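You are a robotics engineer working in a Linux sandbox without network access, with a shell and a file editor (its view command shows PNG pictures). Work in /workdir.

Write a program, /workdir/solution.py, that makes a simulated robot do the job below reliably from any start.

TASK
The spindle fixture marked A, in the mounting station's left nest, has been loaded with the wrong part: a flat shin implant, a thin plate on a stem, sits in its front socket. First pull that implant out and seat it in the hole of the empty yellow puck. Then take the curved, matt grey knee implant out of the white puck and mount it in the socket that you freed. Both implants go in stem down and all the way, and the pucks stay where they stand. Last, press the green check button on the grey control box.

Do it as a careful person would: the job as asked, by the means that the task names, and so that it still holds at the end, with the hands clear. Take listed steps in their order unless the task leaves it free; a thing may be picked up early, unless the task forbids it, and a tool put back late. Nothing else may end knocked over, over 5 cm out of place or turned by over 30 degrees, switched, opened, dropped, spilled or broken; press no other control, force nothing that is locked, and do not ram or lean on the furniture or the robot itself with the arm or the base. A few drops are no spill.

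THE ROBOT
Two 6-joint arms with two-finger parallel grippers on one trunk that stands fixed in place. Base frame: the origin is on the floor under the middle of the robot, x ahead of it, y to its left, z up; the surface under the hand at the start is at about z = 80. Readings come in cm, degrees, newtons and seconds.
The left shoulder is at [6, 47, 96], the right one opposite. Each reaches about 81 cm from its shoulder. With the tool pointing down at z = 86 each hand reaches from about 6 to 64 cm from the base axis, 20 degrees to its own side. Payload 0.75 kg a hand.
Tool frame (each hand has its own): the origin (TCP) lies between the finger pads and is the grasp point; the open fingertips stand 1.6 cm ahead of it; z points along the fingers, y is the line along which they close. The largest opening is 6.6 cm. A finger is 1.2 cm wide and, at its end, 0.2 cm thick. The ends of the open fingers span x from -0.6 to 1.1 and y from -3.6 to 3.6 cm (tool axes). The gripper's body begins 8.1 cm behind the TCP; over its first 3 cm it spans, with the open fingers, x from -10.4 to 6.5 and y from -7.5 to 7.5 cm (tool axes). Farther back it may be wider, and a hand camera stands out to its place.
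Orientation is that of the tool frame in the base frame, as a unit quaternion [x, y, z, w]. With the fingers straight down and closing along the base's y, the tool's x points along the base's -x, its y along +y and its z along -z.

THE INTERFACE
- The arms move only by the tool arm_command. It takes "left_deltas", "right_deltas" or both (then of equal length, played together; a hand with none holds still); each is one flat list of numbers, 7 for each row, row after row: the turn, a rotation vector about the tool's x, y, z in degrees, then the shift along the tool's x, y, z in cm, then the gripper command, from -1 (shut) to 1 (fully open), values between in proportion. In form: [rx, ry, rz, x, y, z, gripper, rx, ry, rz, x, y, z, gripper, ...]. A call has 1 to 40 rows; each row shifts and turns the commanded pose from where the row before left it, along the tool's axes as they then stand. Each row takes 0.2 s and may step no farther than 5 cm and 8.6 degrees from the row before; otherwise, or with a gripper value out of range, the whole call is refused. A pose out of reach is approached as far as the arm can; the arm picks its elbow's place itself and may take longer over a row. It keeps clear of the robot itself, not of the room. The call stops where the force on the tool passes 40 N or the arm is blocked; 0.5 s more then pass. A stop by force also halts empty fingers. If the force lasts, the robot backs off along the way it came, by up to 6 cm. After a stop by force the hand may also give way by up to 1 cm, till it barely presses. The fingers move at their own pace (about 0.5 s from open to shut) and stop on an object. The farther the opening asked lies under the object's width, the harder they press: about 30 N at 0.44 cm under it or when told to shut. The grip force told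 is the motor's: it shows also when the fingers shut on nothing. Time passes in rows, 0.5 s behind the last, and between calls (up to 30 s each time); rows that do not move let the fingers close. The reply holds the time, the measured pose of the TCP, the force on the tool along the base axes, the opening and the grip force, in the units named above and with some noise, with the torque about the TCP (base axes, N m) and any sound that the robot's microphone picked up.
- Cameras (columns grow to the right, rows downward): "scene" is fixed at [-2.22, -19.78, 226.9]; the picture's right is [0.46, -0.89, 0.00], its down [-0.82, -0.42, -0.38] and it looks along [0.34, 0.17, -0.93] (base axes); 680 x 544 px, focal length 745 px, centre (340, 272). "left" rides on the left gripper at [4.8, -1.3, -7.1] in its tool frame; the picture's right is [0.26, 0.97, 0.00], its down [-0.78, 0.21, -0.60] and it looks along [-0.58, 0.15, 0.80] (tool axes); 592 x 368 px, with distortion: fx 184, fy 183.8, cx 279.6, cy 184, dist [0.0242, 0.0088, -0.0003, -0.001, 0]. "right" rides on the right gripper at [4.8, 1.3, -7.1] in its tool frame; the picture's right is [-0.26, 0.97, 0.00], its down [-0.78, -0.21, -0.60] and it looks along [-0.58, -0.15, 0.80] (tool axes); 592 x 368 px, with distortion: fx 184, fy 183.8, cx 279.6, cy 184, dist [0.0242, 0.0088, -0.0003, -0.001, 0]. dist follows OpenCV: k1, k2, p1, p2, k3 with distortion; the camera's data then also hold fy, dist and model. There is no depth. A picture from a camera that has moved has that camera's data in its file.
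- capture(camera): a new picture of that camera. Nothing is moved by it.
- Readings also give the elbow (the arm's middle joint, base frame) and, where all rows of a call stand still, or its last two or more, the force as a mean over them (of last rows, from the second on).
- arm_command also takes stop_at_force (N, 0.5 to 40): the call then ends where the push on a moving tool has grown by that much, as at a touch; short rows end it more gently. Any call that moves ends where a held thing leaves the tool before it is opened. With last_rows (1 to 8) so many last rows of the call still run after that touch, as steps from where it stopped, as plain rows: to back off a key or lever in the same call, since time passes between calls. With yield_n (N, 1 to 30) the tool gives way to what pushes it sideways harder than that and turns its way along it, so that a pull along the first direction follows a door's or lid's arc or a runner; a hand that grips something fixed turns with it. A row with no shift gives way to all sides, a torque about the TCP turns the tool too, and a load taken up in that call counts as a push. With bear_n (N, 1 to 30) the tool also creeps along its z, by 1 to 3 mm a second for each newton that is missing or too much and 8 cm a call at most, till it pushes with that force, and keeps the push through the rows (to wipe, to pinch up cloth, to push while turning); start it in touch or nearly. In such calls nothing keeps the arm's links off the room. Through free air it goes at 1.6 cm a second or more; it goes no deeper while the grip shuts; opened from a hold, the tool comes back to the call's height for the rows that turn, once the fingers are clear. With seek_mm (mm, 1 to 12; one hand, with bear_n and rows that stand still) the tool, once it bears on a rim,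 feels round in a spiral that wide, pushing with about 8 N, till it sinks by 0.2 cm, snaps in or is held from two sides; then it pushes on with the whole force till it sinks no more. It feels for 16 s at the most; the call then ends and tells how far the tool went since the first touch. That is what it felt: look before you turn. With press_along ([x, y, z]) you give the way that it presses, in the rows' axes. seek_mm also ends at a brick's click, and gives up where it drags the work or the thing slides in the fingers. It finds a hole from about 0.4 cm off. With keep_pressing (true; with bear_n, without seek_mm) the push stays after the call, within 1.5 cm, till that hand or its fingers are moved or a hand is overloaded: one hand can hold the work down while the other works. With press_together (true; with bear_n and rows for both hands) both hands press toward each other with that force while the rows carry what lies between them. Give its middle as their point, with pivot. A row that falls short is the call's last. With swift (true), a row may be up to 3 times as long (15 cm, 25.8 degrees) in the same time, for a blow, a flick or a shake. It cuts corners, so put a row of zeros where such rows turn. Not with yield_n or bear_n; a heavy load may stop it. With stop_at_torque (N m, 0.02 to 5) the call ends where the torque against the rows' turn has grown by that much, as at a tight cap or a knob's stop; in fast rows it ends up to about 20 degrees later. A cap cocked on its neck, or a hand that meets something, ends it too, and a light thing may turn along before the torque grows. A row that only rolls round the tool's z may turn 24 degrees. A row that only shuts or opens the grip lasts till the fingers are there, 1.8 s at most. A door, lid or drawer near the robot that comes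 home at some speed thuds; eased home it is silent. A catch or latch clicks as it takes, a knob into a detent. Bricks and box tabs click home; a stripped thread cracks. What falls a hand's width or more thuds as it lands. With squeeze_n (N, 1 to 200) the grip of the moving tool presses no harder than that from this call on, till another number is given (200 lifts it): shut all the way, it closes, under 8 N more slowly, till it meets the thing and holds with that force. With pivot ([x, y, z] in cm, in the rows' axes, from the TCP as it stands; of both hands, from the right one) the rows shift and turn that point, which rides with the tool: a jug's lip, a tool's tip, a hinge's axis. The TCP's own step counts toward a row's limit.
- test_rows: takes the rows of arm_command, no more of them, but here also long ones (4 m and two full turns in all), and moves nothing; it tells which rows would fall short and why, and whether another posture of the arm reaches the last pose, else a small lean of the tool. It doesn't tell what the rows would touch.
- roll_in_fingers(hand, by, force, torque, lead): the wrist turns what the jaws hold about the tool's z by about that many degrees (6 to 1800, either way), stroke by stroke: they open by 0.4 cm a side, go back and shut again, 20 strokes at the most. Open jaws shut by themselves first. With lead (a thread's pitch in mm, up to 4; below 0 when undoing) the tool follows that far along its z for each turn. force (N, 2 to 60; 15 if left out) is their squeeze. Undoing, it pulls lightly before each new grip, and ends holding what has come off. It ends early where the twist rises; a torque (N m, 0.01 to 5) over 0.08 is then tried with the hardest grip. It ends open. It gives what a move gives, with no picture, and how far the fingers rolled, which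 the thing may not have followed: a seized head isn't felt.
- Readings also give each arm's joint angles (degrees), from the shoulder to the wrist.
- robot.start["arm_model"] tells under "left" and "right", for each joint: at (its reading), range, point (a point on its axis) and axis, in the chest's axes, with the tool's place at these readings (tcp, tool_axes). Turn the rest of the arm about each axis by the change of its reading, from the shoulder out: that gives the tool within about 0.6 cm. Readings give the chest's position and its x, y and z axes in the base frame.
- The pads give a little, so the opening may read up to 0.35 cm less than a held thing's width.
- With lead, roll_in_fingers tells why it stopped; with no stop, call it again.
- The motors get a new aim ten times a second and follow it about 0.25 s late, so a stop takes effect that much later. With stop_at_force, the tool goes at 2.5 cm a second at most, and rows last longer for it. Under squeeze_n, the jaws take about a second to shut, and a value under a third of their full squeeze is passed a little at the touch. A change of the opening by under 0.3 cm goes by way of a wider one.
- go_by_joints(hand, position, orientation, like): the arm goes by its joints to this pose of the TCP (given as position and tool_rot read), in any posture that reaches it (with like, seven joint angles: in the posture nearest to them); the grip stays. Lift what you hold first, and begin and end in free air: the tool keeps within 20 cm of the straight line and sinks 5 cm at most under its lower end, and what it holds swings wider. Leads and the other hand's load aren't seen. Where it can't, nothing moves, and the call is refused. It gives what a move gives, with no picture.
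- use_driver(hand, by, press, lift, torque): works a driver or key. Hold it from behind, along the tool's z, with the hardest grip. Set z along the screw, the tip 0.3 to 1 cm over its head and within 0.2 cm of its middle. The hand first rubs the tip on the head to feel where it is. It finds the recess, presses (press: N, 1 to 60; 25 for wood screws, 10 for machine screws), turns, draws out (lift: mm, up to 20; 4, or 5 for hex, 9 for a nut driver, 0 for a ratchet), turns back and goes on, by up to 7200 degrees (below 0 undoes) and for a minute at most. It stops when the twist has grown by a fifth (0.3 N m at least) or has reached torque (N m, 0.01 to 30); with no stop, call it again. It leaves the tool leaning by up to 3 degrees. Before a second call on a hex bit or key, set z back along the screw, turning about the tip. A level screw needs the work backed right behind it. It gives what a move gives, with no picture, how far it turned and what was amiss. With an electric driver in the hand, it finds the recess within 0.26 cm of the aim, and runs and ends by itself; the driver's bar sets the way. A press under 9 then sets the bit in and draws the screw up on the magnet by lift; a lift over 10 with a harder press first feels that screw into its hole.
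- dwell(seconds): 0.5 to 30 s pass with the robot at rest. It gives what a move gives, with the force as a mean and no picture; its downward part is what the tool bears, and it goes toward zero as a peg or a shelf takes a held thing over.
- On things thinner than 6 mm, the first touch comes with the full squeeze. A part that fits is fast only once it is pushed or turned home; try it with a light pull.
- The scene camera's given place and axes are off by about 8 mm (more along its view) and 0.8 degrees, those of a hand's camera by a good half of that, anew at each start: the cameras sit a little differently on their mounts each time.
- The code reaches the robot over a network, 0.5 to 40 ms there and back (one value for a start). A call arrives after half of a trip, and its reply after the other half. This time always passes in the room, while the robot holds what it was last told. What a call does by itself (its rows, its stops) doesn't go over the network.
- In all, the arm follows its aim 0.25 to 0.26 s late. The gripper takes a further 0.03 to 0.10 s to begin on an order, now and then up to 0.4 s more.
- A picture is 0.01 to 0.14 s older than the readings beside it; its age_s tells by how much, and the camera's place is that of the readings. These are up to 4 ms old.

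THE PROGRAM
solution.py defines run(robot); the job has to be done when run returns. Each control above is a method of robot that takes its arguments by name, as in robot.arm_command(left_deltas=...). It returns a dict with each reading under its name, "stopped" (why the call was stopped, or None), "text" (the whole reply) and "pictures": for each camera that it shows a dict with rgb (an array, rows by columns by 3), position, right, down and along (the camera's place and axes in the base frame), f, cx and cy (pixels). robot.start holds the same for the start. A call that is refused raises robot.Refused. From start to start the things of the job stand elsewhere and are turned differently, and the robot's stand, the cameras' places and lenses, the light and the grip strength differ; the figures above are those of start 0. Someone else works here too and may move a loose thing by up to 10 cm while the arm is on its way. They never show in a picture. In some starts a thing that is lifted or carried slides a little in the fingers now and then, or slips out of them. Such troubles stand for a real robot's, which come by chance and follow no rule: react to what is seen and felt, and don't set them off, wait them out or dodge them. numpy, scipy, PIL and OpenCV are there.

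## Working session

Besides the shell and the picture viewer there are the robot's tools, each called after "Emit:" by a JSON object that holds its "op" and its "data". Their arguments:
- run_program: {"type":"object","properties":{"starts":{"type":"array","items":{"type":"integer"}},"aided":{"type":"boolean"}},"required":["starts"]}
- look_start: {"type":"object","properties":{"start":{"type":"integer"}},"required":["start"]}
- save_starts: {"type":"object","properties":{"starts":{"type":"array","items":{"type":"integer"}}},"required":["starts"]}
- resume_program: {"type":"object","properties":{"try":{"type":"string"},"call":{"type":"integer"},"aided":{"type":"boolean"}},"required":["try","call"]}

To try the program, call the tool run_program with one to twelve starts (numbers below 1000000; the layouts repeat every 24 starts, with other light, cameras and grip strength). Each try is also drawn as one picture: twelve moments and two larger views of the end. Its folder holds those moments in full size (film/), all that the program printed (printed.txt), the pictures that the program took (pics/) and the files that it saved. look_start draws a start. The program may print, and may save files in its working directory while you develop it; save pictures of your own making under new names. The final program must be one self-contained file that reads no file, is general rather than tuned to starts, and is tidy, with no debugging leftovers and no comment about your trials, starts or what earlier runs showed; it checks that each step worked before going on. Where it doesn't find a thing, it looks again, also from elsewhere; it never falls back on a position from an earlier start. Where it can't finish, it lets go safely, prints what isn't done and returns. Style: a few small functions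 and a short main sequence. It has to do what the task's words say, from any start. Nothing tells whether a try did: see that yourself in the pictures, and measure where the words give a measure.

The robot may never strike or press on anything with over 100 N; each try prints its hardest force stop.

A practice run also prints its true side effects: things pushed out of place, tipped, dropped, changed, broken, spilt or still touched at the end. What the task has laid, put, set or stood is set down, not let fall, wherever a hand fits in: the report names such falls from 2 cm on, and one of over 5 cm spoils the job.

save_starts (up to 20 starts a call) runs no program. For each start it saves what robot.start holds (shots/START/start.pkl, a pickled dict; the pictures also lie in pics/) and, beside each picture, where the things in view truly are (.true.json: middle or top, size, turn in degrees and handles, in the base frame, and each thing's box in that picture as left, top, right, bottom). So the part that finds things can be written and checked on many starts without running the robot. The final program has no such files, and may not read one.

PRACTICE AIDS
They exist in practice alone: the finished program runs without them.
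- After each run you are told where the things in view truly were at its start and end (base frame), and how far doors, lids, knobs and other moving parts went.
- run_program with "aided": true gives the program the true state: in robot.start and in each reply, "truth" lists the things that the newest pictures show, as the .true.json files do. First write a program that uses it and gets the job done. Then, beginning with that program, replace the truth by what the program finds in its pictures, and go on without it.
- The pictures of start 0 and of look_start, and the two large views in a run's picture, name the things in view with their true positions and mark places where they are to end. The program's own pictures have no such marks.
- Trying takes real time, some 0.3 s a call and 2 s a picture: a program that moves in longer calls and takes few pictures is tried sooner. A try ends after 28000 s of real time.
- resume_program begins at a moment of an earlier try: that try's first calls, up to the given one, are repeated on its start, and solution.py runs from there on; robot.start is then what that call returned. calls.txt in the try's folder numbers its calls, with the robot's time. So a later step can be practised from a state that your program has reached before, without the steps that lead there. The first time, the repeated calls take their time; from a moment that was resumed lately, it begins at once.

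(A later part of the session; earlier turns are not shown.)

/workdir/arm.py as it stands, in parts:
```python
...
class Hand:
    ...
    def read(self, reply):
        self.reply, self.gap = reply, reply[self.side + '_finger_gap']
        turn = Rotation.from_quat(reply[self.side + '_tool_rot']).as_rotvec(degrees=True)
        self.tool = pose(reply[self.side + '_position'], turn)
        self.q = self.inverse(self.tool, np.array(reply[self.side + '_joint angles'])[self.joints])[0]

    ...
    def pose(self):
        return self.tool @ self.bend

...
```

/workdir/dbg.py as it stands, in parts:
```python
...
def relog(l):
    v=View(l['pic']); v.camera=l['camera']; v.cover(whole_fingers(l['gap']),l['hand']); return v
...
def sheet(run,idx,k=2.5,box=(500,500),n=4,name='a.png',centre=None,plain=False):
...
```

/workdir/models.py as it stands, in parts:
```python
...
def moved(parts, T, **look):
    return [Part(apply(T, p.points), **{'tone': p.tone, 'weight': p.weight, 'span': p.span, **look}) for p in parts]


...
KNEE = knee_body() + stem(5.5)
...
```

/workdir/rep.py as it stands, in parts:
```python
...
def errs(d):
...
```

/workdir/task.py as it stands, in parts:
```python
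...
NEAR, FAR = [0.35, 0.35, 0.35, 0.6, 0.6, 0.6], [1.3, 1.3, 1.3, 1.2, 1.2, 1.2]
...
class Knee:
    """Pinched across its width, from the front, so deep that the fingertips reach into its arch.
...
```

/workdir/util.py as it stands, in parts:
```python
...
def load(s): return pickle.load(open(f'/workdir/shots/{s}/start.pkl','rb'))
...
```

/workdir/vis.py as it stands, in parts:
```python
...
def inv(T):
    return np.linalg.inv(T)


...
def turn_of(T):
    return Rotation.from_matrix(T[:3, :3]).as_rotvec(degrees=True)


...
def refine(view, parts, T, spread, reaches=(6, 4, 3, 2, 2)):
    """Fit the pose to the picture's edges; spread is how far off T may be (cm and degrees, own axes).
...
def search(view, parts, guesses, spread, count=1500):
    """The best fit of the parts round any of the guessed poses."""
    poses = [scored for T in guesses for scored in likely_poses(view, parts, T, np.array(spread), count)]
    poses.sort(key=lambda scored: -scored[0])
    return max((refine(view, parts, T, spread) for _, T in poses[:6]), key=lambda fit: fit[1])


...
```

View /workdir/runs/067_start72/film.png

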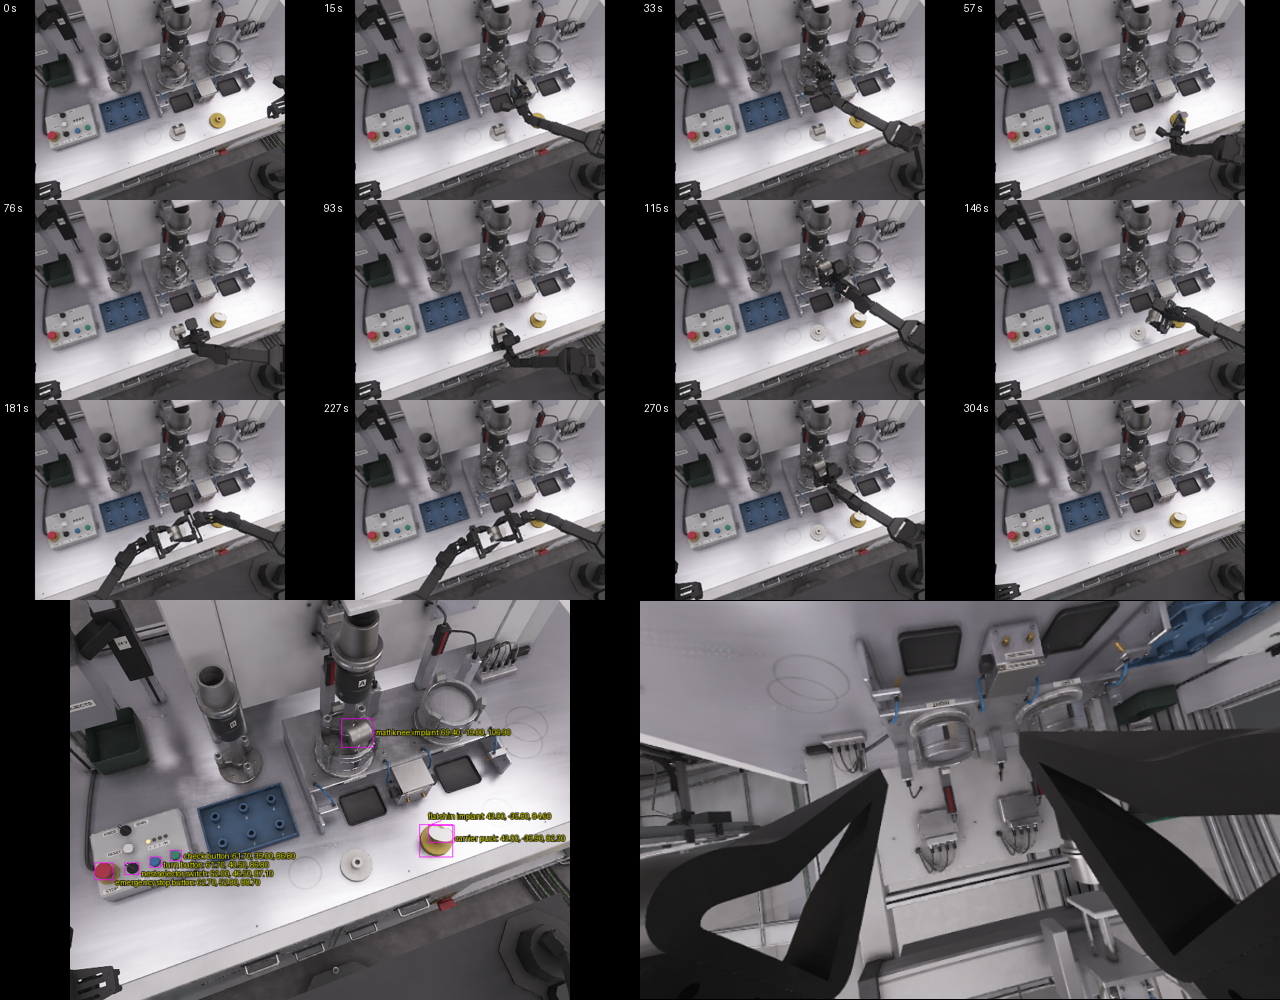

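```bash
cd /workdir; grep -n -A26 'MEASURE knee' runs/067_start72/dev.txt | head -34 | cut -c1-200
```

```text
54:MEASURE knee implant [-0.11 -0.02  0.05] [-0.7  0.4  0.1] tip [-0.15 -0.09  0.03] 0.8 5.38
55-  fit 36 knee implant [ 62.58 -24.   109.2 ] [-0.5  0.7  9.9] 0.8
56-  fit 37 fixture [ 68.75 -17.53 105.26] [-0.  -0.1  0. ] 0.72
57-  fit 38 fixture [ 68.71 -17.48 105.19] [ 0.1 -0.2 -0. ] 0.7
58-put [ 0.   -0.35  1.5 ] tip [-0.09 -0.15  1.12] [-11.6   0.7   0.4] # 85 t 118.0 [ 68.  -16.7 111.1]  F [-18 -14  -5] gap 5.37 q [ 32  32  60 -60  26  45]
59-  fit 39 fixture [ 68.67 -17.43 105.18] [-0.1 -0.1  0. ] 0.69
60-put [ 0.   -0.35  0.6 ] tip [-0.01 -0.32  0.8 ] [-12.3   0.3   0.2] # 87 t 120.5 [ 68.  -16.8 110.8]  F [2 2 4] gap 5.37 q [ 32  32  61 -63  26  47]
61-  fit 40 fixture [ 68.7  -17.47 105.21] [ 0.  -0.  -0.1] 0.72
62-put [ 0.   0.8 -0.6] tip [0.1  0.09 0.4 ] [-12.7  -1.   -0.4] # 89 t 125.3 [ 68.  -16.3 110.4]  F [-14 -15   0] gap 5.38 q [ 33  33  61 -69  26  53]
63-  fit 41 fixture [ 68.72 -17.43 105.23] [ 0.1 -0.1 -0.1] 0.7
64-put [-0.  -0.  -0.9] tip [0.07 0.16 0.36] [ 0.4 -1.7  0.1] # 91 t 129.6 [ 68.1 -17.4 110.5]  F [12  9  0] gap 5.33 q [ 31  31  65 -66  19  63]
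65:MEASURE knee implant [-0.1  -0.04  0.2 ] [-1.7 13.4 -1. ] tip [-1.64 -0.25 -0.06] 0.81 5.33
66-  fit 44 knee implant [ 61.41 -24.5  109.01] [-2.6 13.3 10.5] 0.81
67-REGRIP 13.429159620148177
68-  fit 48 handed [ 38.09  -4.54 102.32] [-0.4 -2.  87.1] 0.54
69-  fit 49 handed [ 38.01  -5.71 103.28] [-1.7  3.  88.3] 0.65
70-approach 7 # 108 t 160.9 [ 38.4   2.8 105.6] [ 0.14  1.07 -0.59  4.08 -2.3  -0.97] F [-11   8  -1] gap 6.6 q [  37   16   97   86   54 -111]
71-  fit 50 handed [ 38.03  -5.69 103.19] [-5.4  5.6 90.2] 0.62
72-approach 7 # 110 t 164.7 [ 38.3   1.7 106.2] [ 0.33 -0.19  0.59  4.36  0.44 -2.06] F [0 2 5] gap 6.6 q [  38   17   97   91   54 -112]
73-  fit 51 handed [ 37.94  -5.73 103.2 ] [-5.5  5.9 90. ] 0.71
74-approach 4.5 # 112 t 168.6 [ 38.1  -0.7 105.1] [ 0.17 -0.15 -0.15  0.78 -0.03  0.  ] F [0 2 5] gap 6.6 q [  41   20   97  101   52 -121]
75-  fit 52 handed [ 37.86  -5.73 103.19] [-4.9  6.  90.2] 0.66
76-approach 4.5 # 114 t 172.8 [ 38.   -0.6 105.5] [ 0.09 -0.04  0.21 -0.47 -0.46  0.15] F [ 13 -11  -3] gap 6.6 q [  41   20   98  103   52 -122]
77-  fit 53 handed [ 37.99  -5.94 103.06] [-7.   7.4 90. ] 0.71
78-approach 2.2 # 116 t 177.0 [ 37.9  -3.  104.7] [-0.13  0.03  0.02  2.38 -0.04  0.14] F [-10  11   1] gap 6.6 q [  44   23   94  103   49 -121]
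79-  fit 54 handed [ 37.91  -5.95 102.96] [-6.6  7.2 89.6] 0.72
80-approach 0 # 118 t 181.0 [ 37.8  -5.3 104.4] [-0.09 -0.11  0.04 -0.05  0.08  0.23] F [-10  11   2] gap 6.6 q [  46   27   90  107   49 -123]
81-stem gripped # 119 t 185.2 [ 37.9  -5.4 104.5]  F [-4  6  2] gap 1.08 q [  46   27   90  107   49 -124]
82-  fit 55 handed [ 37.26  -4.29 102.21] [-6.6  6.7 90.7] 0.71
83-approach 7 # 123 t 191.0 [ 36.7 -10.5 111. ] [-0.67  0.01  0.76  1.75  0.46  0.19] F [ 2  0 -9] gap 6.6 q [ 30   2 101  65  59 -93]
84-  fit 56 handed [ 37.25  -4.32 102.14] [-6.4  6.9 88.7] 0.73
85-approach 7 # 125 t 194.7 [ 37.1 -10.5 110.3] [-0.07 -0.05  0.11  0.12  0.26  2.43] F [-13  -7  -4] gap 6.6 q [ 30   3 101  63  59 -93]
86-  fit 57 handed [ 37.11  -4.33 102.03] [-5.8  7.  89.8] 0.75
87-approach 4.5 # 127 t 198.3 [ 37.3  -8.3 108.7] [ 0.11 -0.03 -0.23 -1.15  0.12 -1.01] F [ 0 -3  5] gap 6.6 q [ 34   5 100  63  53 -91]
```

```bash
cd /workdir; sed -n 88,135p runs/067_start72/dev.txt | cut -c1-200; python - <<'E'
from rep import *
for k,v in errs('runs/067_start72').items(): print(k); print(v)
E
```

```text
  fit 58 handed [ 37.16  -4.32 102.01] [-6.1  6.7 90.2] 0.75
approach 4.5 # 129 t 201.5 [ 37.2  -8.2 108.8] [-0.04  0.06 -0.1   0.06  0.41 -0.49] F [-8 -3  0] gap 6.6 q [ 33   5 100  65  54 -93]
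  fit 59 handed [ 37.16  -4.32 101.96] [-6.4  6.7 90.4] 0.67
approach 2.2 # 131 t 204.9 [ 37.2  -6.1 108.2] [-0.05  0.06  0.27 -0.12 -0.06 -0.61] F [-11 -10  -3] gap 6.6 q [ 36   7  98  65  51 -93]
  fit 60 handed [ 37.06  -4.34 101.84] [-5.5  7.4 88.2] 0.71
approach 2.2 # 133 t 208.0 [ 37.2  -6.1 108. ] [ 0.04  0.15  0.21 -0.19 -0.8   2.09] F [-9 -5  0] gap 6.6 q [ 36   8  98  65  52 -93]
  fit 61 handed [ 37.06  -4.31 101.87] [-5.4  7.2 88.9] 0.71
approach 2.2 # 135 t 211.4 [ 37.   -6.2 108.1] [-0.11  0.04  0.28  0.05 -0.21 -0.44] F [15  9  0] gap 6.6 q [ 37   7 100  66  50 -93]
  fit 62 handed [ 37.06  -4.37 101.75] [-5.4  7.3 88.4] 0.74
approach 2.2 # 137 t 215.0 [ 37.2  -6.1 107.8] [0.05 0.12 0.13 0.14 0.01 0.41] F [-13  -8  -3] gap 6.6 q [ 36   7  99  66  51 -93]
  fit 63 handed [ 37.11  -4.32 101.73] [-5.5  7.3 88.9] 0.72
approach 0 # 139 t 218.2 [ 37.4  -4.5 106.5] [ 0.17 -0.27 -0.25 -0.06  0.35 -0.88] F [-10 -10   0] gap 6.6 q [ 38  10  99  67  48 -94]
  fit 64 handed [ 37.04  -4.32 101.71] [-5.5  7.2 89.2] 0.71
approach 0 # 141 t 221.1 [ 37.2  -4.3 106.7] [ 0.11 -0.06 -0.01  0.03 -0.03 -0.24] F [-12  -9  -3] gap 6.6 q [ 38  10  98  67  48 -94]
MEASURE knee implant [ 0.04 -0.   -0.08] [0.8 3.1 0.3] tip [-0.31  0.1  -0.17] 0.85 5.4
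  fit 69 knee implant [ 62.39 -23.74 109.07] [ 0.5  3.6 12.2] 0.85
  fit 70 fixture [ 68.75 -17.52 105.19] [-0.1 -0.2  0.2] 0.76
  fit 71 fixture [ 68.75 -17.47 105.29] [ 0.1 -0.5 -0. ] 0.7
put [ 0.   -0.35  1.5 ] tip [ 0.21 -0.14  0.99] [-12.    0.4   0.8] # 159 t 255.6 [ 68.2 -16.7 111.1]  F [-16 -13  -3] gap 5.4 q [ 33  33  61 -71  25  54]
SLID knee implant [ 0.59 -0.03  0.38] [-0.2 -0.2  0.4] 0.61
  fit 72 fixture [ 68.65 -17.43 105.16] [-0.1  0.   0. ] 0.69
put [ 0.   -0.35  0.6 ] tip [ 0.03 -0.33  0.68] [-12.3  -0.3   0.5] # 161 t 258.4 [ 67.4 -17.  110.5]  F [21 13 -2] gap 5.4 q [ 33  31  66 -78  25  62]
SLID knee implant [-0.61  0.02 -0.37] [ 0.4  3.1 -0.5] 0.69
  fit 73 fixture [ 68.74 -17.47 105.2 ] [-0.1 -0.2  0.1] 0.71
put [ 0.   -0.35  0.6 ] tip [-0.02 -0.29  0.63] [-11.8  -0.1  -0.3] # 163 t 261.3 [ 68.1 -16.8 110.8]  F [-18 -11  -2] gap 5.4 q [ 33  32  65 -85  24  68]
  fit 74 fixture [ 68.68 -17.39 105.24] [-0.1 -0.2  0.1] 0.7
put [ 0.   0.8 -0.6] tip [ 0.21 -0.04 -0.49] [-12.4   0.1  -0.6] # 165 t 266.0 [ 68.2 -16.4 109.7]  F [-17 -15  -2] gap 5.4 q [ 33  33  65 -88  25  71]
  fit 75 fixture [ 68.72 -17.45 105.28] [-0.  -0.2 -0.1] 0.7
put [-0.  -0.  -0.9] tip [ 0.25 -0.02 -1.84] [-0.3 -0.1 -0.7] # 167 t 270.4 [ 68.4 -17.4 108.6]  F [22 15 -6] gap 5.4 q [ 32  32  69 -93  20  89]
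  fit 76 fixture [ 68.73 -17.46 105.29] [ 0.  -0.2 -0.1] 0.73
put [-0.  -0.  -2.8] tip [ 0.15  0.02 -2.44] [-0.1 -0.6 -0.1] # 169 t 272.5 [ 68.3 -17.5 108. ]  F [19 12 -3] gap 5.4 q [ 31  32  71 -99  20  95]
SEEN knee implant [ 0.03  0.09 -0.14  1.31 -1.68  2.07] 0.74
  fit 76 knee implant [ 68.74 -17.32 102.49] [ 1.2 -1.8 12.5] 0.74
  fit 77 fixture [ 68.73 -17.64 105.23] [-0.   0.1 -0. ] 0.78
SEEN knee implant [-0.   -0.05  0.08 -0.61 -0.46  0.12] 0.84
  fit 77 knee implant [ 68.74 -17.67 102.75] [-0.7 -0.4 10.6] 0.84
  fit 78 control box [62.13 34.61 87.17] [-0.1 -0.4  0.2] 0.84
  fit 79 control box [61.98 34.49 87.2 ] [-0.3 -0.3  0. ] 0.74
press 4 # 179 t 293.1 [61.2 34.4 92.4] [-0.24 -0.22 -0.29 -0.06  0.49  0.31] F [ 2 -1  6] gap 0.0 q [ 16  27  83 -12  42  21]
  fit 80 control box [62.02 34.52 87.2 ] [-0.2 -0.3  0.1] 0.68
press 2 # 181 t 294.7 [61.1 34.4 90.4] [-0.33 -0.19 -0.32 -0.11  0.69  0.08] F [1 0 6] gap 0.0 q [ 16  28  85 -13  40  21]
  fit 81 control box [61.9  34.51 87.21] [-0.6 -0.4 -0.2] 0.63
press 0.8 # 183 t 296.2 [61.2 34.7 89.4] [-0.07 -0.05 -0.12  0.56  0.64  0.25] F [-1  0  4] gap 0.0 q [ 15  29  85 -14  38  22]
   !! 184 arm_command ['heard: click']
shin
[[17.   -0.35  0.    1.5  -0.17 -0.07  0.19 12.   12.63  0.09  0.31  1.5  -0.65  0.31  1.72]
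 [18.   -0.35  0.    0.6   0.16  0.04 -0.07 11.   12.25  0.27  0.19  0.4  -0.12  0.21  0.35]
 [19.   -0.35  0.    0.6   0.11  0.05  0.03 11.   12.28  0.16 -0.22  0.6  -0.28 -0.17  0.65]
 [20.    0.35  0.   -0.6   0.17  0.06 -0.05 11.   11.78  0.42 -0.07 -0.6   0.06 -0.03 -0.62]
 [21.   -0.   -0.   -0.9   0.14  0.01  0.03  2.    1.4  -0.07 -0.01 -0.6   0.08 -0.07 -0.57]
 [22.   -0.   -0.   -1.8   0.1   0.13 -0.02  2.    0.48  0.01  0.04 -1.6   0.13  0.18 -1.62]]
knee
[[38.    0.   -0.35  1.5   0.56  0.11  0.34 18.   11.67 -0.6   0.53  0.7  -0.09 -0.15  1.12]
 [39.    0.   -0.35  0.6   0.63  0.07  0.41 18.   12.29 -0.62  0.44  0.3  -0.01 -0.32  0.8 ]
 [40.    0.    0.8  -0.6   0.68  0.1   0.3  19.   12.77 -0.64  0.85  0.    0.1   0.09  0.4 ]
 [41.   -0.   -0.   -0.9   0.66  0.08  0.36 12.    1.77 -0.71  0.05  0.    0.07  0.16  0.36]
 [71.    0.   -0.35  1.5   0.41  0.02  0.31 15.   11.96 -0.19  0.64  0.6   0.21 -0.14  0.99]
 [72.    0.   -0.35  0.6   0.73  0.06  0.59 12.   12.26 -0.73  0.44 -0.    0.03 -0.33  0.68]
 [73.    0.   -0.35  0.6  -0.01 -0.01  0.15 12.   11.76 -0.01  0.51  0.4  -0.02 -0.29  0.63]
 [74.    0.    0.8  -0.6   0.07  0.    0.12 13.   12.37  0.15  0.79 -0.7   0.21 -0.04 -0.49]
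 [75.   -0.   -0.   -0.9   0.14  0.02  0.16  3.    0.31  0.1  -0.02 -2.    0.25 -0.02 -1.84]
 [76.   -0.   -0.   -2.8   0.11  0.02  0.16  2.    0.57  0.    0.   -2.6   0.15  0.02 -2.44]]
```

```bash
cd /workdir; cat > t51.py <<'E'
from rep import *
exec(open('arm.py').read())
say=note=state=lambda *a:None
exec(open('task.py').read())
from multiprocessing import Pool
def one(d):
    L=pickle.load(open(d+'/log.pkl','rb')); E=errs(d).get('knee',[]); out=[]
    for e in E:
        if e[3]<0.5: continue
        l=L[int(e[0])]; v=relog(l); before=l['tip']@Knee.pinch; parts=moved(KNEE,inv(Knee.pinch))
        s0=refine(v,parts,before,np.divide(NEAR,5),(2,2))[1]
        T1,s1=search(v,parts,[before],Knee.play)
        T2,s2=search(v,parts,[before@pose(turn=[0,a,0]) for a in (-10,0,10)],Knee.play)
        f=lambda T:f"{((T@inv(Knee.pinch))[:3,3]-l['tip'][:3,3])} {turn_of(inv(before)@T)[1]:5.1f}"
        out.append(f"{d[5:]:12} {int(e[0])} true err {-e[4:7]} tilt {e[7]:.0f} s0 {s0:.2f} | {s1:.2f} {f(T1)} | {s2:.2f} {f(T2)}")
    return '\n'.join(out)
with Pool(8) as p: print('\n'.join(p.map(one,sorted(glob.glob('runs/06[47]_start*')))))
E
nproc; time python t51.py
```

```text
2
064_start14  40 true err [-0.09 -0.03 -0.06] tilt 12 s0 0.74 | 0.66 [ 1.05 -0.   -0.03]  -4.3 | 0.77 [-0.05 -0.02 -0.  ]   0.5
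064_start14  41 true err [-0.08  0.04 -0.15] tilt 12 s0 0.75 | 0.79 [-0.04 -0.01 -0.04]   0.7 | 0.78 [-0.04 -0.01 -0.04]   0.6
064_start24  37 true err [-0.05 -0.   -0.14] tilt 12 s0 0.61 | 0.63 [-0.03  0.01  0.  ]   0.3 | 0.63 [-0.03  0.01  0.  ]   0.3
064_start24  38 true err [-0.09 -0.05 -0.13] tilt 12 s0 0.64 | 0.67 [-0.09  0.01 -0.04]   0.4 | 0.67 [-0.1  -0.01 -0.04]   0.5
064_start28  36 true err [-0.04  0.06 -0.18] tilt 12 s0 0.66 | 0.71 [-0.09 -0.01 -0.04]   0.8 | 0.72 [-0.1   0.01 -0.04]   0.9
064_start28  37 true err [-0.06  0.02 -0.16] tilt 12 s0 0.71 | 0.68 [ 0.13  0.04 -0.06]  -2.5 | 0.61 [1.65 0.38 0.55] -12.3
064_start28  38 true err [-0.08  0.02 -0.12] tilt 12 s0 0.67 | 0.71 [-0.13 -0.03 -0.01]   1.0 | 0.72 [-0.13 -0.03 -0.01]   1.0
064_start29  38 true err [-0.04 -0.04 -0.17] tilt 12 s0 0.68 | 0.67 [-0.02 -0.02 -0.06]   1.1 | 0.66 [-0.06  0.01 -0.05]   0.2
064_start29  39 true err [-0.05 -0.08 -0.25] tilt 12 s0 0.72 | 0.68 [ 0.11  0.   -0.11]  -2.5 | 0.68 [ 0.12 -0.   -0.11]  -2.6
064_start32  43 true err [-0.1   0.02 -0.1 ] tilt 12 s0 0.73 | 0.73 [-0.06  0.   -0.02]   0.3 | 0.73 [-0.06  0.01 -0.02]   0.3
064_start32  44 true err [-0.12  0.03 -0.15] tilt 12 s0 0.74 | 0.76 [-0.1  -0.01 -0.03]   0.4 | 0.76 [-0.1  -0.01 -0.03]   0.4
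064_start33  37 true err [-0.07  0.04 -0.16] tilt 12 s0 0.61 | 0.76 [-0.15  0.02 -0.07]   0.7 | 0.76 [-0.15  0.01 -0.07]   0.7
064_start33  38 true err [-0.13  0.05 -0.14] tilt 12 s0 0.71 | 0.76 [-0.16  0.01 -0.02]   0.7 | 0.76 [-0.16  0.01 -0.02]   0.7
064_start42  37 true err [-0.06  0.02 -0.11] tilt 12 s0 0.72 | 0.54 [0.9  0.21 0.42]  -5.2 | 0.56 [1.35 0.23 0.65]  -7.8
064_start42  38 true err [-0.07 -0.01 -0.1 ] tilt 12 s0 0.71 | 0.76 [-0.11  0.   -0.01]   0.8 | 0.60 [1.23 0.21 0.57]  -6.8
064_start42  39 true err [-0.15 -0.06 -0.12] tilt 12 s0 0.67 | 0.75 [-0.14 -0.03 -0.  ]   1.0 | 0.75 [-0.14 -0.03 -0.  ]   1.0

064_start73  54 true err [-0.06 -0.01 -0.1 ] tilt 12 s0 0.71 | 0.72 [-0.04 -0.01 -0.04]   0.1 | 0.72 [-0.04 -0.01 -0.04]   0.1
064_start73  55 true err [-0.09 -0.07 -0.14] tilt 11 s0 0.72 | 0.73 [-0.02 -0.03 -0.03]   0.1 | 0.73 [-0.02 -0.03 -0.03]   0.1
064_start85  36 true err [-0.07  0.   -0.05] tilt 12 s0 0.78 | 0.80 [-0.07 -0.01  0.  ]   0.4 | 0.80 [-0.07 -0.01  0.  ]   0.4
064_start85  37 true err [-0.11 -0.01 -0.06] tilt 12 s0 0.83 | 0.86 [-0.06 -0.01  0.02]   0.5 | 0.86 [-0.06 -0.01  0.02]   0.5
067_start11  37 true err [-0.08 -0.06 -0.2 ] tilt 12 s0 0.74 | 0.73 [-0.06 -0.01 -0.06]   0.4 | 0.65 [-0.01 -0.01 -0.07]   0.7
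067_start11  38 true err [-0.1   0.01 -0.21] tilt 12 s0 0.79 | 0.81 [-0.04 -0.03 -0.05]   0.4 | 0.81 [-0.04 -0.03 -0.05]   0.4
067_start18  36 true err [-0.05 -0.04 -0.08] tilt 12 s0 0.62 | 0.67 [-0.06  0.02 -0.05]  -0.1 | 0.67 [-0.06  0.02 -0.05]  -0.1
067_start18  37 true err [-0.07  0.01 -0.11] tilt 12 s0 0.63 | 0.67 [-0.09  0.03 -0.02]  -0.0 | 0.67 [-0.09  0.03 -0.02]  -0.0
067_start22  37 true err [-0.03  0.02 -0.04] tilt 12 s0 0.69 | 0.73 [-0.09  0.    0.01]   0.5 | 0.73 [-0.09  0.    0.01]   0.5
067_start22  38 true err [-0.09 -0.03 -0.13] tilt 12 s0 0.67 | 0.73 [-0.12 -0.03 -0.01]   0.7 | 0.63 [0.16 0.02 0.1 ]  -0.9
067_start32  37 true err [-0.08 -0.03 -0.17] tilt 12 s0 0.67 | 0.62 [-0.23  0.01  0.13]   4.3 | 0.57 [-0.1   0.12 -0.08]   0.4
067_start32  38 true err [-0.06  0.04 -0.13] tilt 12 s0 0.72 | 0.59 [ 1.07  0.05 -0.21]  -4.2 | 0.61 [ 0.64  0.06 -0.1 ]  -9.1
067_start5   37 true err [-0.09  0.07 -0.06] tilt 12 s0 0.67 | 0.68 [-0.1  -0.01  0.01]   0.5 | 0.67 [-0.1  -0.02  0.01]   0.5
067_start5   38 true err [-0.07  0.01 -0.06] tilt 12 s0 0.67 | 0.69 [-0.11 -0.04 -0.  ]   0.5 | 0.68 [-0.12 -0.04 -0.  ]   0.5
067_start5   39 true err [-0.1  -0.01 -0.05] tilt 12 s0 0.71 | 0.74 [-0.1  -0.    0.01]   0.7 | 0.75 [-0.1  -0.01  0.01]   0.8
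067_start72  38 true err [-0.56 -0.11 -0.34] tilt 18 s0 0.49 | 0.62 [0.22 0.04 0.29]   4.1 | 0.62 [0.22 0.04 0.29]   4.1
067_start72  39 true err [-0.63 -0.07 -0.41] tilt 18 s0 0.42 | 0.60 [0.19 0.01 0.26]   4.3 | 0.60 [0.19 0.01 0.26]   4.3
067_start72  71 true err [-0.41 -0.02 -0.31] tilt 15 s0 0.43 | 0.61 [0.6  0.15 0.38]  -0.2 | 0.77 [-0.95 -0.23 -0.12]   8.6
067_start72  72 true err [-0.73 -0.06 -0.59] tilt 12 s0 0.38 | 0.69 [-0.93 -0.22 -0.47]   3.1 | 0.69 [-0.93 -0.22 -0.47]   3.1
067_start72  73 true err [ 0.01  0.01 -0.15] tilt 12 s0 0.75 | 0.74 [0.03 0.02 0.01]   0.1 | 0.75 [0.03 0.01 0.01]   0.0
067_start73  37 true err [-0.03  0.03 -0.05] tilt 12 s0 0.62 | 0.55 [-0.11  0.16 -0.04]   0.6 | 0.64 [-0.03  0.    0.01]   0.5
067_start73  38 true err [-0.04  0.   -0.14] tilt 12 s0 0.74 | 0.75 [-0.02 -0.01 -0.05]   0.5 | 0.75 [-0.02 -0.01 -0.05]   0.5
067_start85  36 true err [-0.02  0.02 -0.1 ] tilt 12 s0 0.77 | 0.76 [-0.02 -0.   -0.02]   0.2 | 0.76 [-0.02 -0.   -0.02]   0.2
067_start85  37 true err [ 0.03 -0.05 -0.1 ] tilt 12 s0 0.70 | 0.62 [-0.31  0.12 -0.16]   2.7 | 0.62 [-0.31  0.12 -0.16]   2.7
real	0m17.717s
user	0m30.719s
sys	0m2.514s
```

```bash
cd /workdir; sed -i 's/T1,s1=search(v,parts,\[before\],Knee.play)/T1,s1=search(v,parts,[before],Knee.play,8000)/; s/for a in (-10,0,10)\],Knee.play)/for a in (-10,0,10)],Knee.play,6000)/' t51.py; time python t51.py; python -c "
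from dbg import *
sheet('067_start72',[38,39,71,73],k=2.5,box=(700,700),n=2,plain=True,centre=[1,0,2])
"
```

```text
064_start14  40 true err [-0.09 -0.03 -0.06] tilt 12 s0 0.74 | 0.77 [-0.04 -0.02 -0.  ]   0.4 | 0.68 [ 1.04 -0.   -0.03]  -4.4
064_start14  41 true err [-0.08  0.04 -0.15] tilt 12 s0 0.75 | 0.79 [-0.04 -0.01 -0.04]   0.7 | 0.79 [-0.04 -0.01 -0.04]   0.7
064_start24  37 true err [-0.05 -0.   -0.14] tilt 12 s0 0.61 | 0.64 [-0.04 -0.    0.  ]   0.4 | 0.64 [-0.03  0.01  0.  ]   0.3
064_start24  38 true err [-0.09 -0.05 -0.13] tilt 12 s0 0.64 | 0.68 [-0.09  0.   -0.04]   0.5 | 0.68 [-0.09  0.   -0.04]   0.5
064_start28  36 true err [-0.04  0.06 -0.18] tilt 12 s0 0.66 | 0.72 [-0.1   0.   -0.04]   0.9 | 0.72 [-0.1   0.01 -0.04]   0.9
064_start28  37 true err [-0.06  0.02 -0.16] tilt 12 s0 0.71 | 0.78 [-0.1  -0.02 -0.03]   0.8 | 0.78 [-0.1  -0.02 -0.03]   0.9
064_start28  38 true err [-0.08  0.02 -0.12] tilt 12 s0 0.67 | 0.71 [-0.12 -0.04 -0.01]   0.9 | 0.72 [-0.13 -0.03 -0.01]   1.0
064_start29  38 true err [-0.04 -0.04 -0.17] tilt 12 s0 0.68 | 0.66 [-0.02 -0.02 -0.06]   1.1 | 0.69 [-0.06 -0.01 -0.05]   0.4
064_start29  39 true err [-0.05 -0.08 -0.25] tilt 12 s0 0.72 | 0.78 [-0.08 -0.03 -0.08]   0.5 | 0.65 [ 0.24  0.01 -0.13]  -4.8
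064_start32  43 true err [-0.1   0.02 -0.1 ] tilt 12 s0 0.73 | 0.74 [-0.06  0.01 -0.02]   0.3 | 0.74 [-0.05  0.01 -0.02]   0.2
064_start32  44 true err [-0.12  0.03 -0.15] tilt 12 s0 0.74 | 0.76 [-0.11 -0.01 -0.03]   0.5 | 0.76 [-0.11 -0.01 -0.03]   0.4
064_start33  37 true err [-0.07  0.04 -0.16] tilt 12 s0 0.61 | 0.77 [-0.15  0.01 -0.07]   0.7 | 0.77 [-0.15  0.01 -0.07]   0.7
064_start33  38 true err [-0.13  0.05 -0.14] tilt 12 s0 0.71 | 0.77 [-0.16  0.   -0.02]   0.7 | 0.77 [-0.17  0.01 -0.02]   0.7
064_start42  37 true err [-0.06  0.02 -0.11] tilt 12 s0 0.72 | 0.60 [-0.17  0.17 -0.07]   0.8 | 0.77 [-0.11  0.01 -0.02]   0.8
064_start42  38 true err [-0.07 -0.01 -0.1 ] tilt 12 s0 0.71 | 0.76 [-0.11  0.   -0.01]   0.8 | 0.60 [1.21 0.14 0.29] -10.4
064_start42  39 true err [-0.15 -0.06 -0.12] tilt 12 s0 0.67 | 0.75 [-0.14 -0.03 -0.  ]   1.0 | 0.75 [-0.14 -0.04 -0.  ]   1.0

064_start73  54 true err [-0.06 -0.01 -0.1 ] tilt 12 s0 0.71 | 0.73 [-0.03 -0.01 -0.04]   0.0 | 0.73 [-0.04 -0.01 -0.04]   0.1
064_start73  55 true err [-0.09 -0.07 -0.14] tilt 11 s0 0.72 | 0.73 [-0.02 -0.03 -0.03]   0.1 | 0.73 [-0.02 -0.04 -0.03]   0.1
064_start85  36 true err [-0.07  0.   -0.05] tilt 12 s0 0.78 | 0.80 [-0.07 -0.01  0.  ]   0.5 | 0.80 [-0.07 -0.01  0.  ]   0.4
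064_start85  37 true err [-0.11 -0.01 -0.06] tilt 12 s0 0.83 | 0.86 [-0.07 -0.02  0.03]   0.6 | 0.86 [-0.07 -0.02  0.03]   0.6
067_start11  37 true err [-0.08 -0.06 -0.2 ] tilt 12 s0 0.74 | 0.75 [-0.06 -0.02 -0.06]   0.4 | 0.75 [-0.05 -0.02 -0.06]   0.4
067_start11  38 true err [-0.1   0.01 -0.21] tilt 12 s0 0.79 | 0.81 [-0.04 -0.04 -0.05]   0.4 | 0.81 [-0.04 -0.04 -0.05]   0.4
067_start18  36 true err [-0.05 -0.04 -0.08] tilt 12 s0 0.62 | 0.67 [-0.06  0.02 -0.05]  -0.1 | 0.67 [-0.06  0.02 -0.05]  -0.1
067_start18  37 true err [-0.07  0.01 -0.11] tilt 12 s0 0.63 | 0.67 [-0.09  0.02 -0.02]  -0.2 | 0.61 [ 0.21  0.04 -0.05]  -4.3
067_start22  37 true err [-0.03  0.02 -0.04] tilt 12 s0 0.69 | 0.72 [-0.08 -0.    0.01]   0.4 | 0.73 [-0.09  0.01  0.01]   0.5
067_start22  38 true err [-0.09 -0.03 -0.13] tilt 12 s0 0.67 | 0.64 [0.16 0.02 0.09]  -0.8 | 0.73 [-0.11 -0.03 -0.01]   0.6
067_start32  37 true err [-0.08 -0.03 -0.17] tilt 12 s0 0.67 | 0.72 [-0.05 -0.02 -0.04]   0.7 | 0.72 [-0.05 -0.02 -0.04]   0.7
067_start32  38 true err [-0.06  0.04 -0.13] tilt 12 s0 0.72 | 0.77 [-0.05  0.   -0.05]   0.7 | 0.77 [-0.05  0.   -0.05]   0.7
067_start5   37 true err [-0.09  0.07 -0.06] tilt 12 s0 0.67 | 0.69 [-0.1  -0.01  0.01]   0.5 | 0.69 [-0.1  -0.01  0.01]   0.5
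067_start5   38 true err [-0.07  0.01 -0.06] tilt 12 s0 0.67 | 0.68 [-0.12 -0.04 -0.  ]   0.5 | 0.69 [-0.12 -0.04 -0.  ]   0.5
067_start5   39 true err [-0.1  -0.01 -0.05] tilt 12 s0 0.71 | 0.75 [-0.09 -0.01  0.01]   0.7 | 0.75 [-0.09 -0.01  0.01]   0.7
067_start72  38 true err [-0.56 -0.11 -0.34] tilt 18 s0 0.49 | 0.60 [0.15 0.01 0.27]   4.6 | 0.61 [0.17 0.02 0.27]   4.5
067_start72  39 true err [-0.63 -0.07 -0.41] tilt 18 s0 0.42 | 0.57 [-0.02 -0.23 -0.67]   6.5 | 0.76 [-1.37 -0.35 -0.19]  12.7
067_start72  71 true err [-0.41 -0.02 -0.31] tilt 15 s0 0.43 | 0.77 [-0.95 -0.23 -0.13]   8.6 | 0.77 [-0.95 -0.23 -0.12]   8.6
067_start72  72 true err [-0.73 -0.06 -0.59] tilt 12 s0 0.38 | 0.70 [-0.93 -0.23 -0.46]   3.1 | 0.69 [-0.93 -0.22 -0.47]   3.1
067_start72  73 true err [ 0.01  0.01 -0.15] tilt 12 s0 0.75 | 0.75 [0.03 0.01 0.01]   0.0 | 0.75 [0.03 0.01 0.01]  -0.0
067_start73  37 true err [-0.03  0.03 -0.05] tilt 12 s0 0.62 | 0.64 [-0.03 -0.01  0.01]   0.4 | 0.64 [-0.03 -0.01  0.01]   0.4
067_start73  38 true err [-0.04  0.   -0.14] tilt 12 s0 0.74 | 0.76 [-0.02 -0.02 -0.05]   0.5 | 0.76 [-0.02 -0.02 -0.05]   0.5
067_start85  36 true err [-0.02  0.02 -0.1 ] tilt 12 s0 0.77 | 0.78 [-0.01 -0.01 -0.02]   0.2 | 0.78 [-0.01 -0.01 -0.02]   0.2
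067_start85  37 true err [ 0.03 -0.05 -0.1 ] tilt 12 s0 0.70 | 0.61 [-0.21  0.11 -0.2 ]   3.9 | 0.62 [1.3  0.2  0.15]  -4.5
real	0m33.119s
user	0m54.704s
sys	0m7.153s
```

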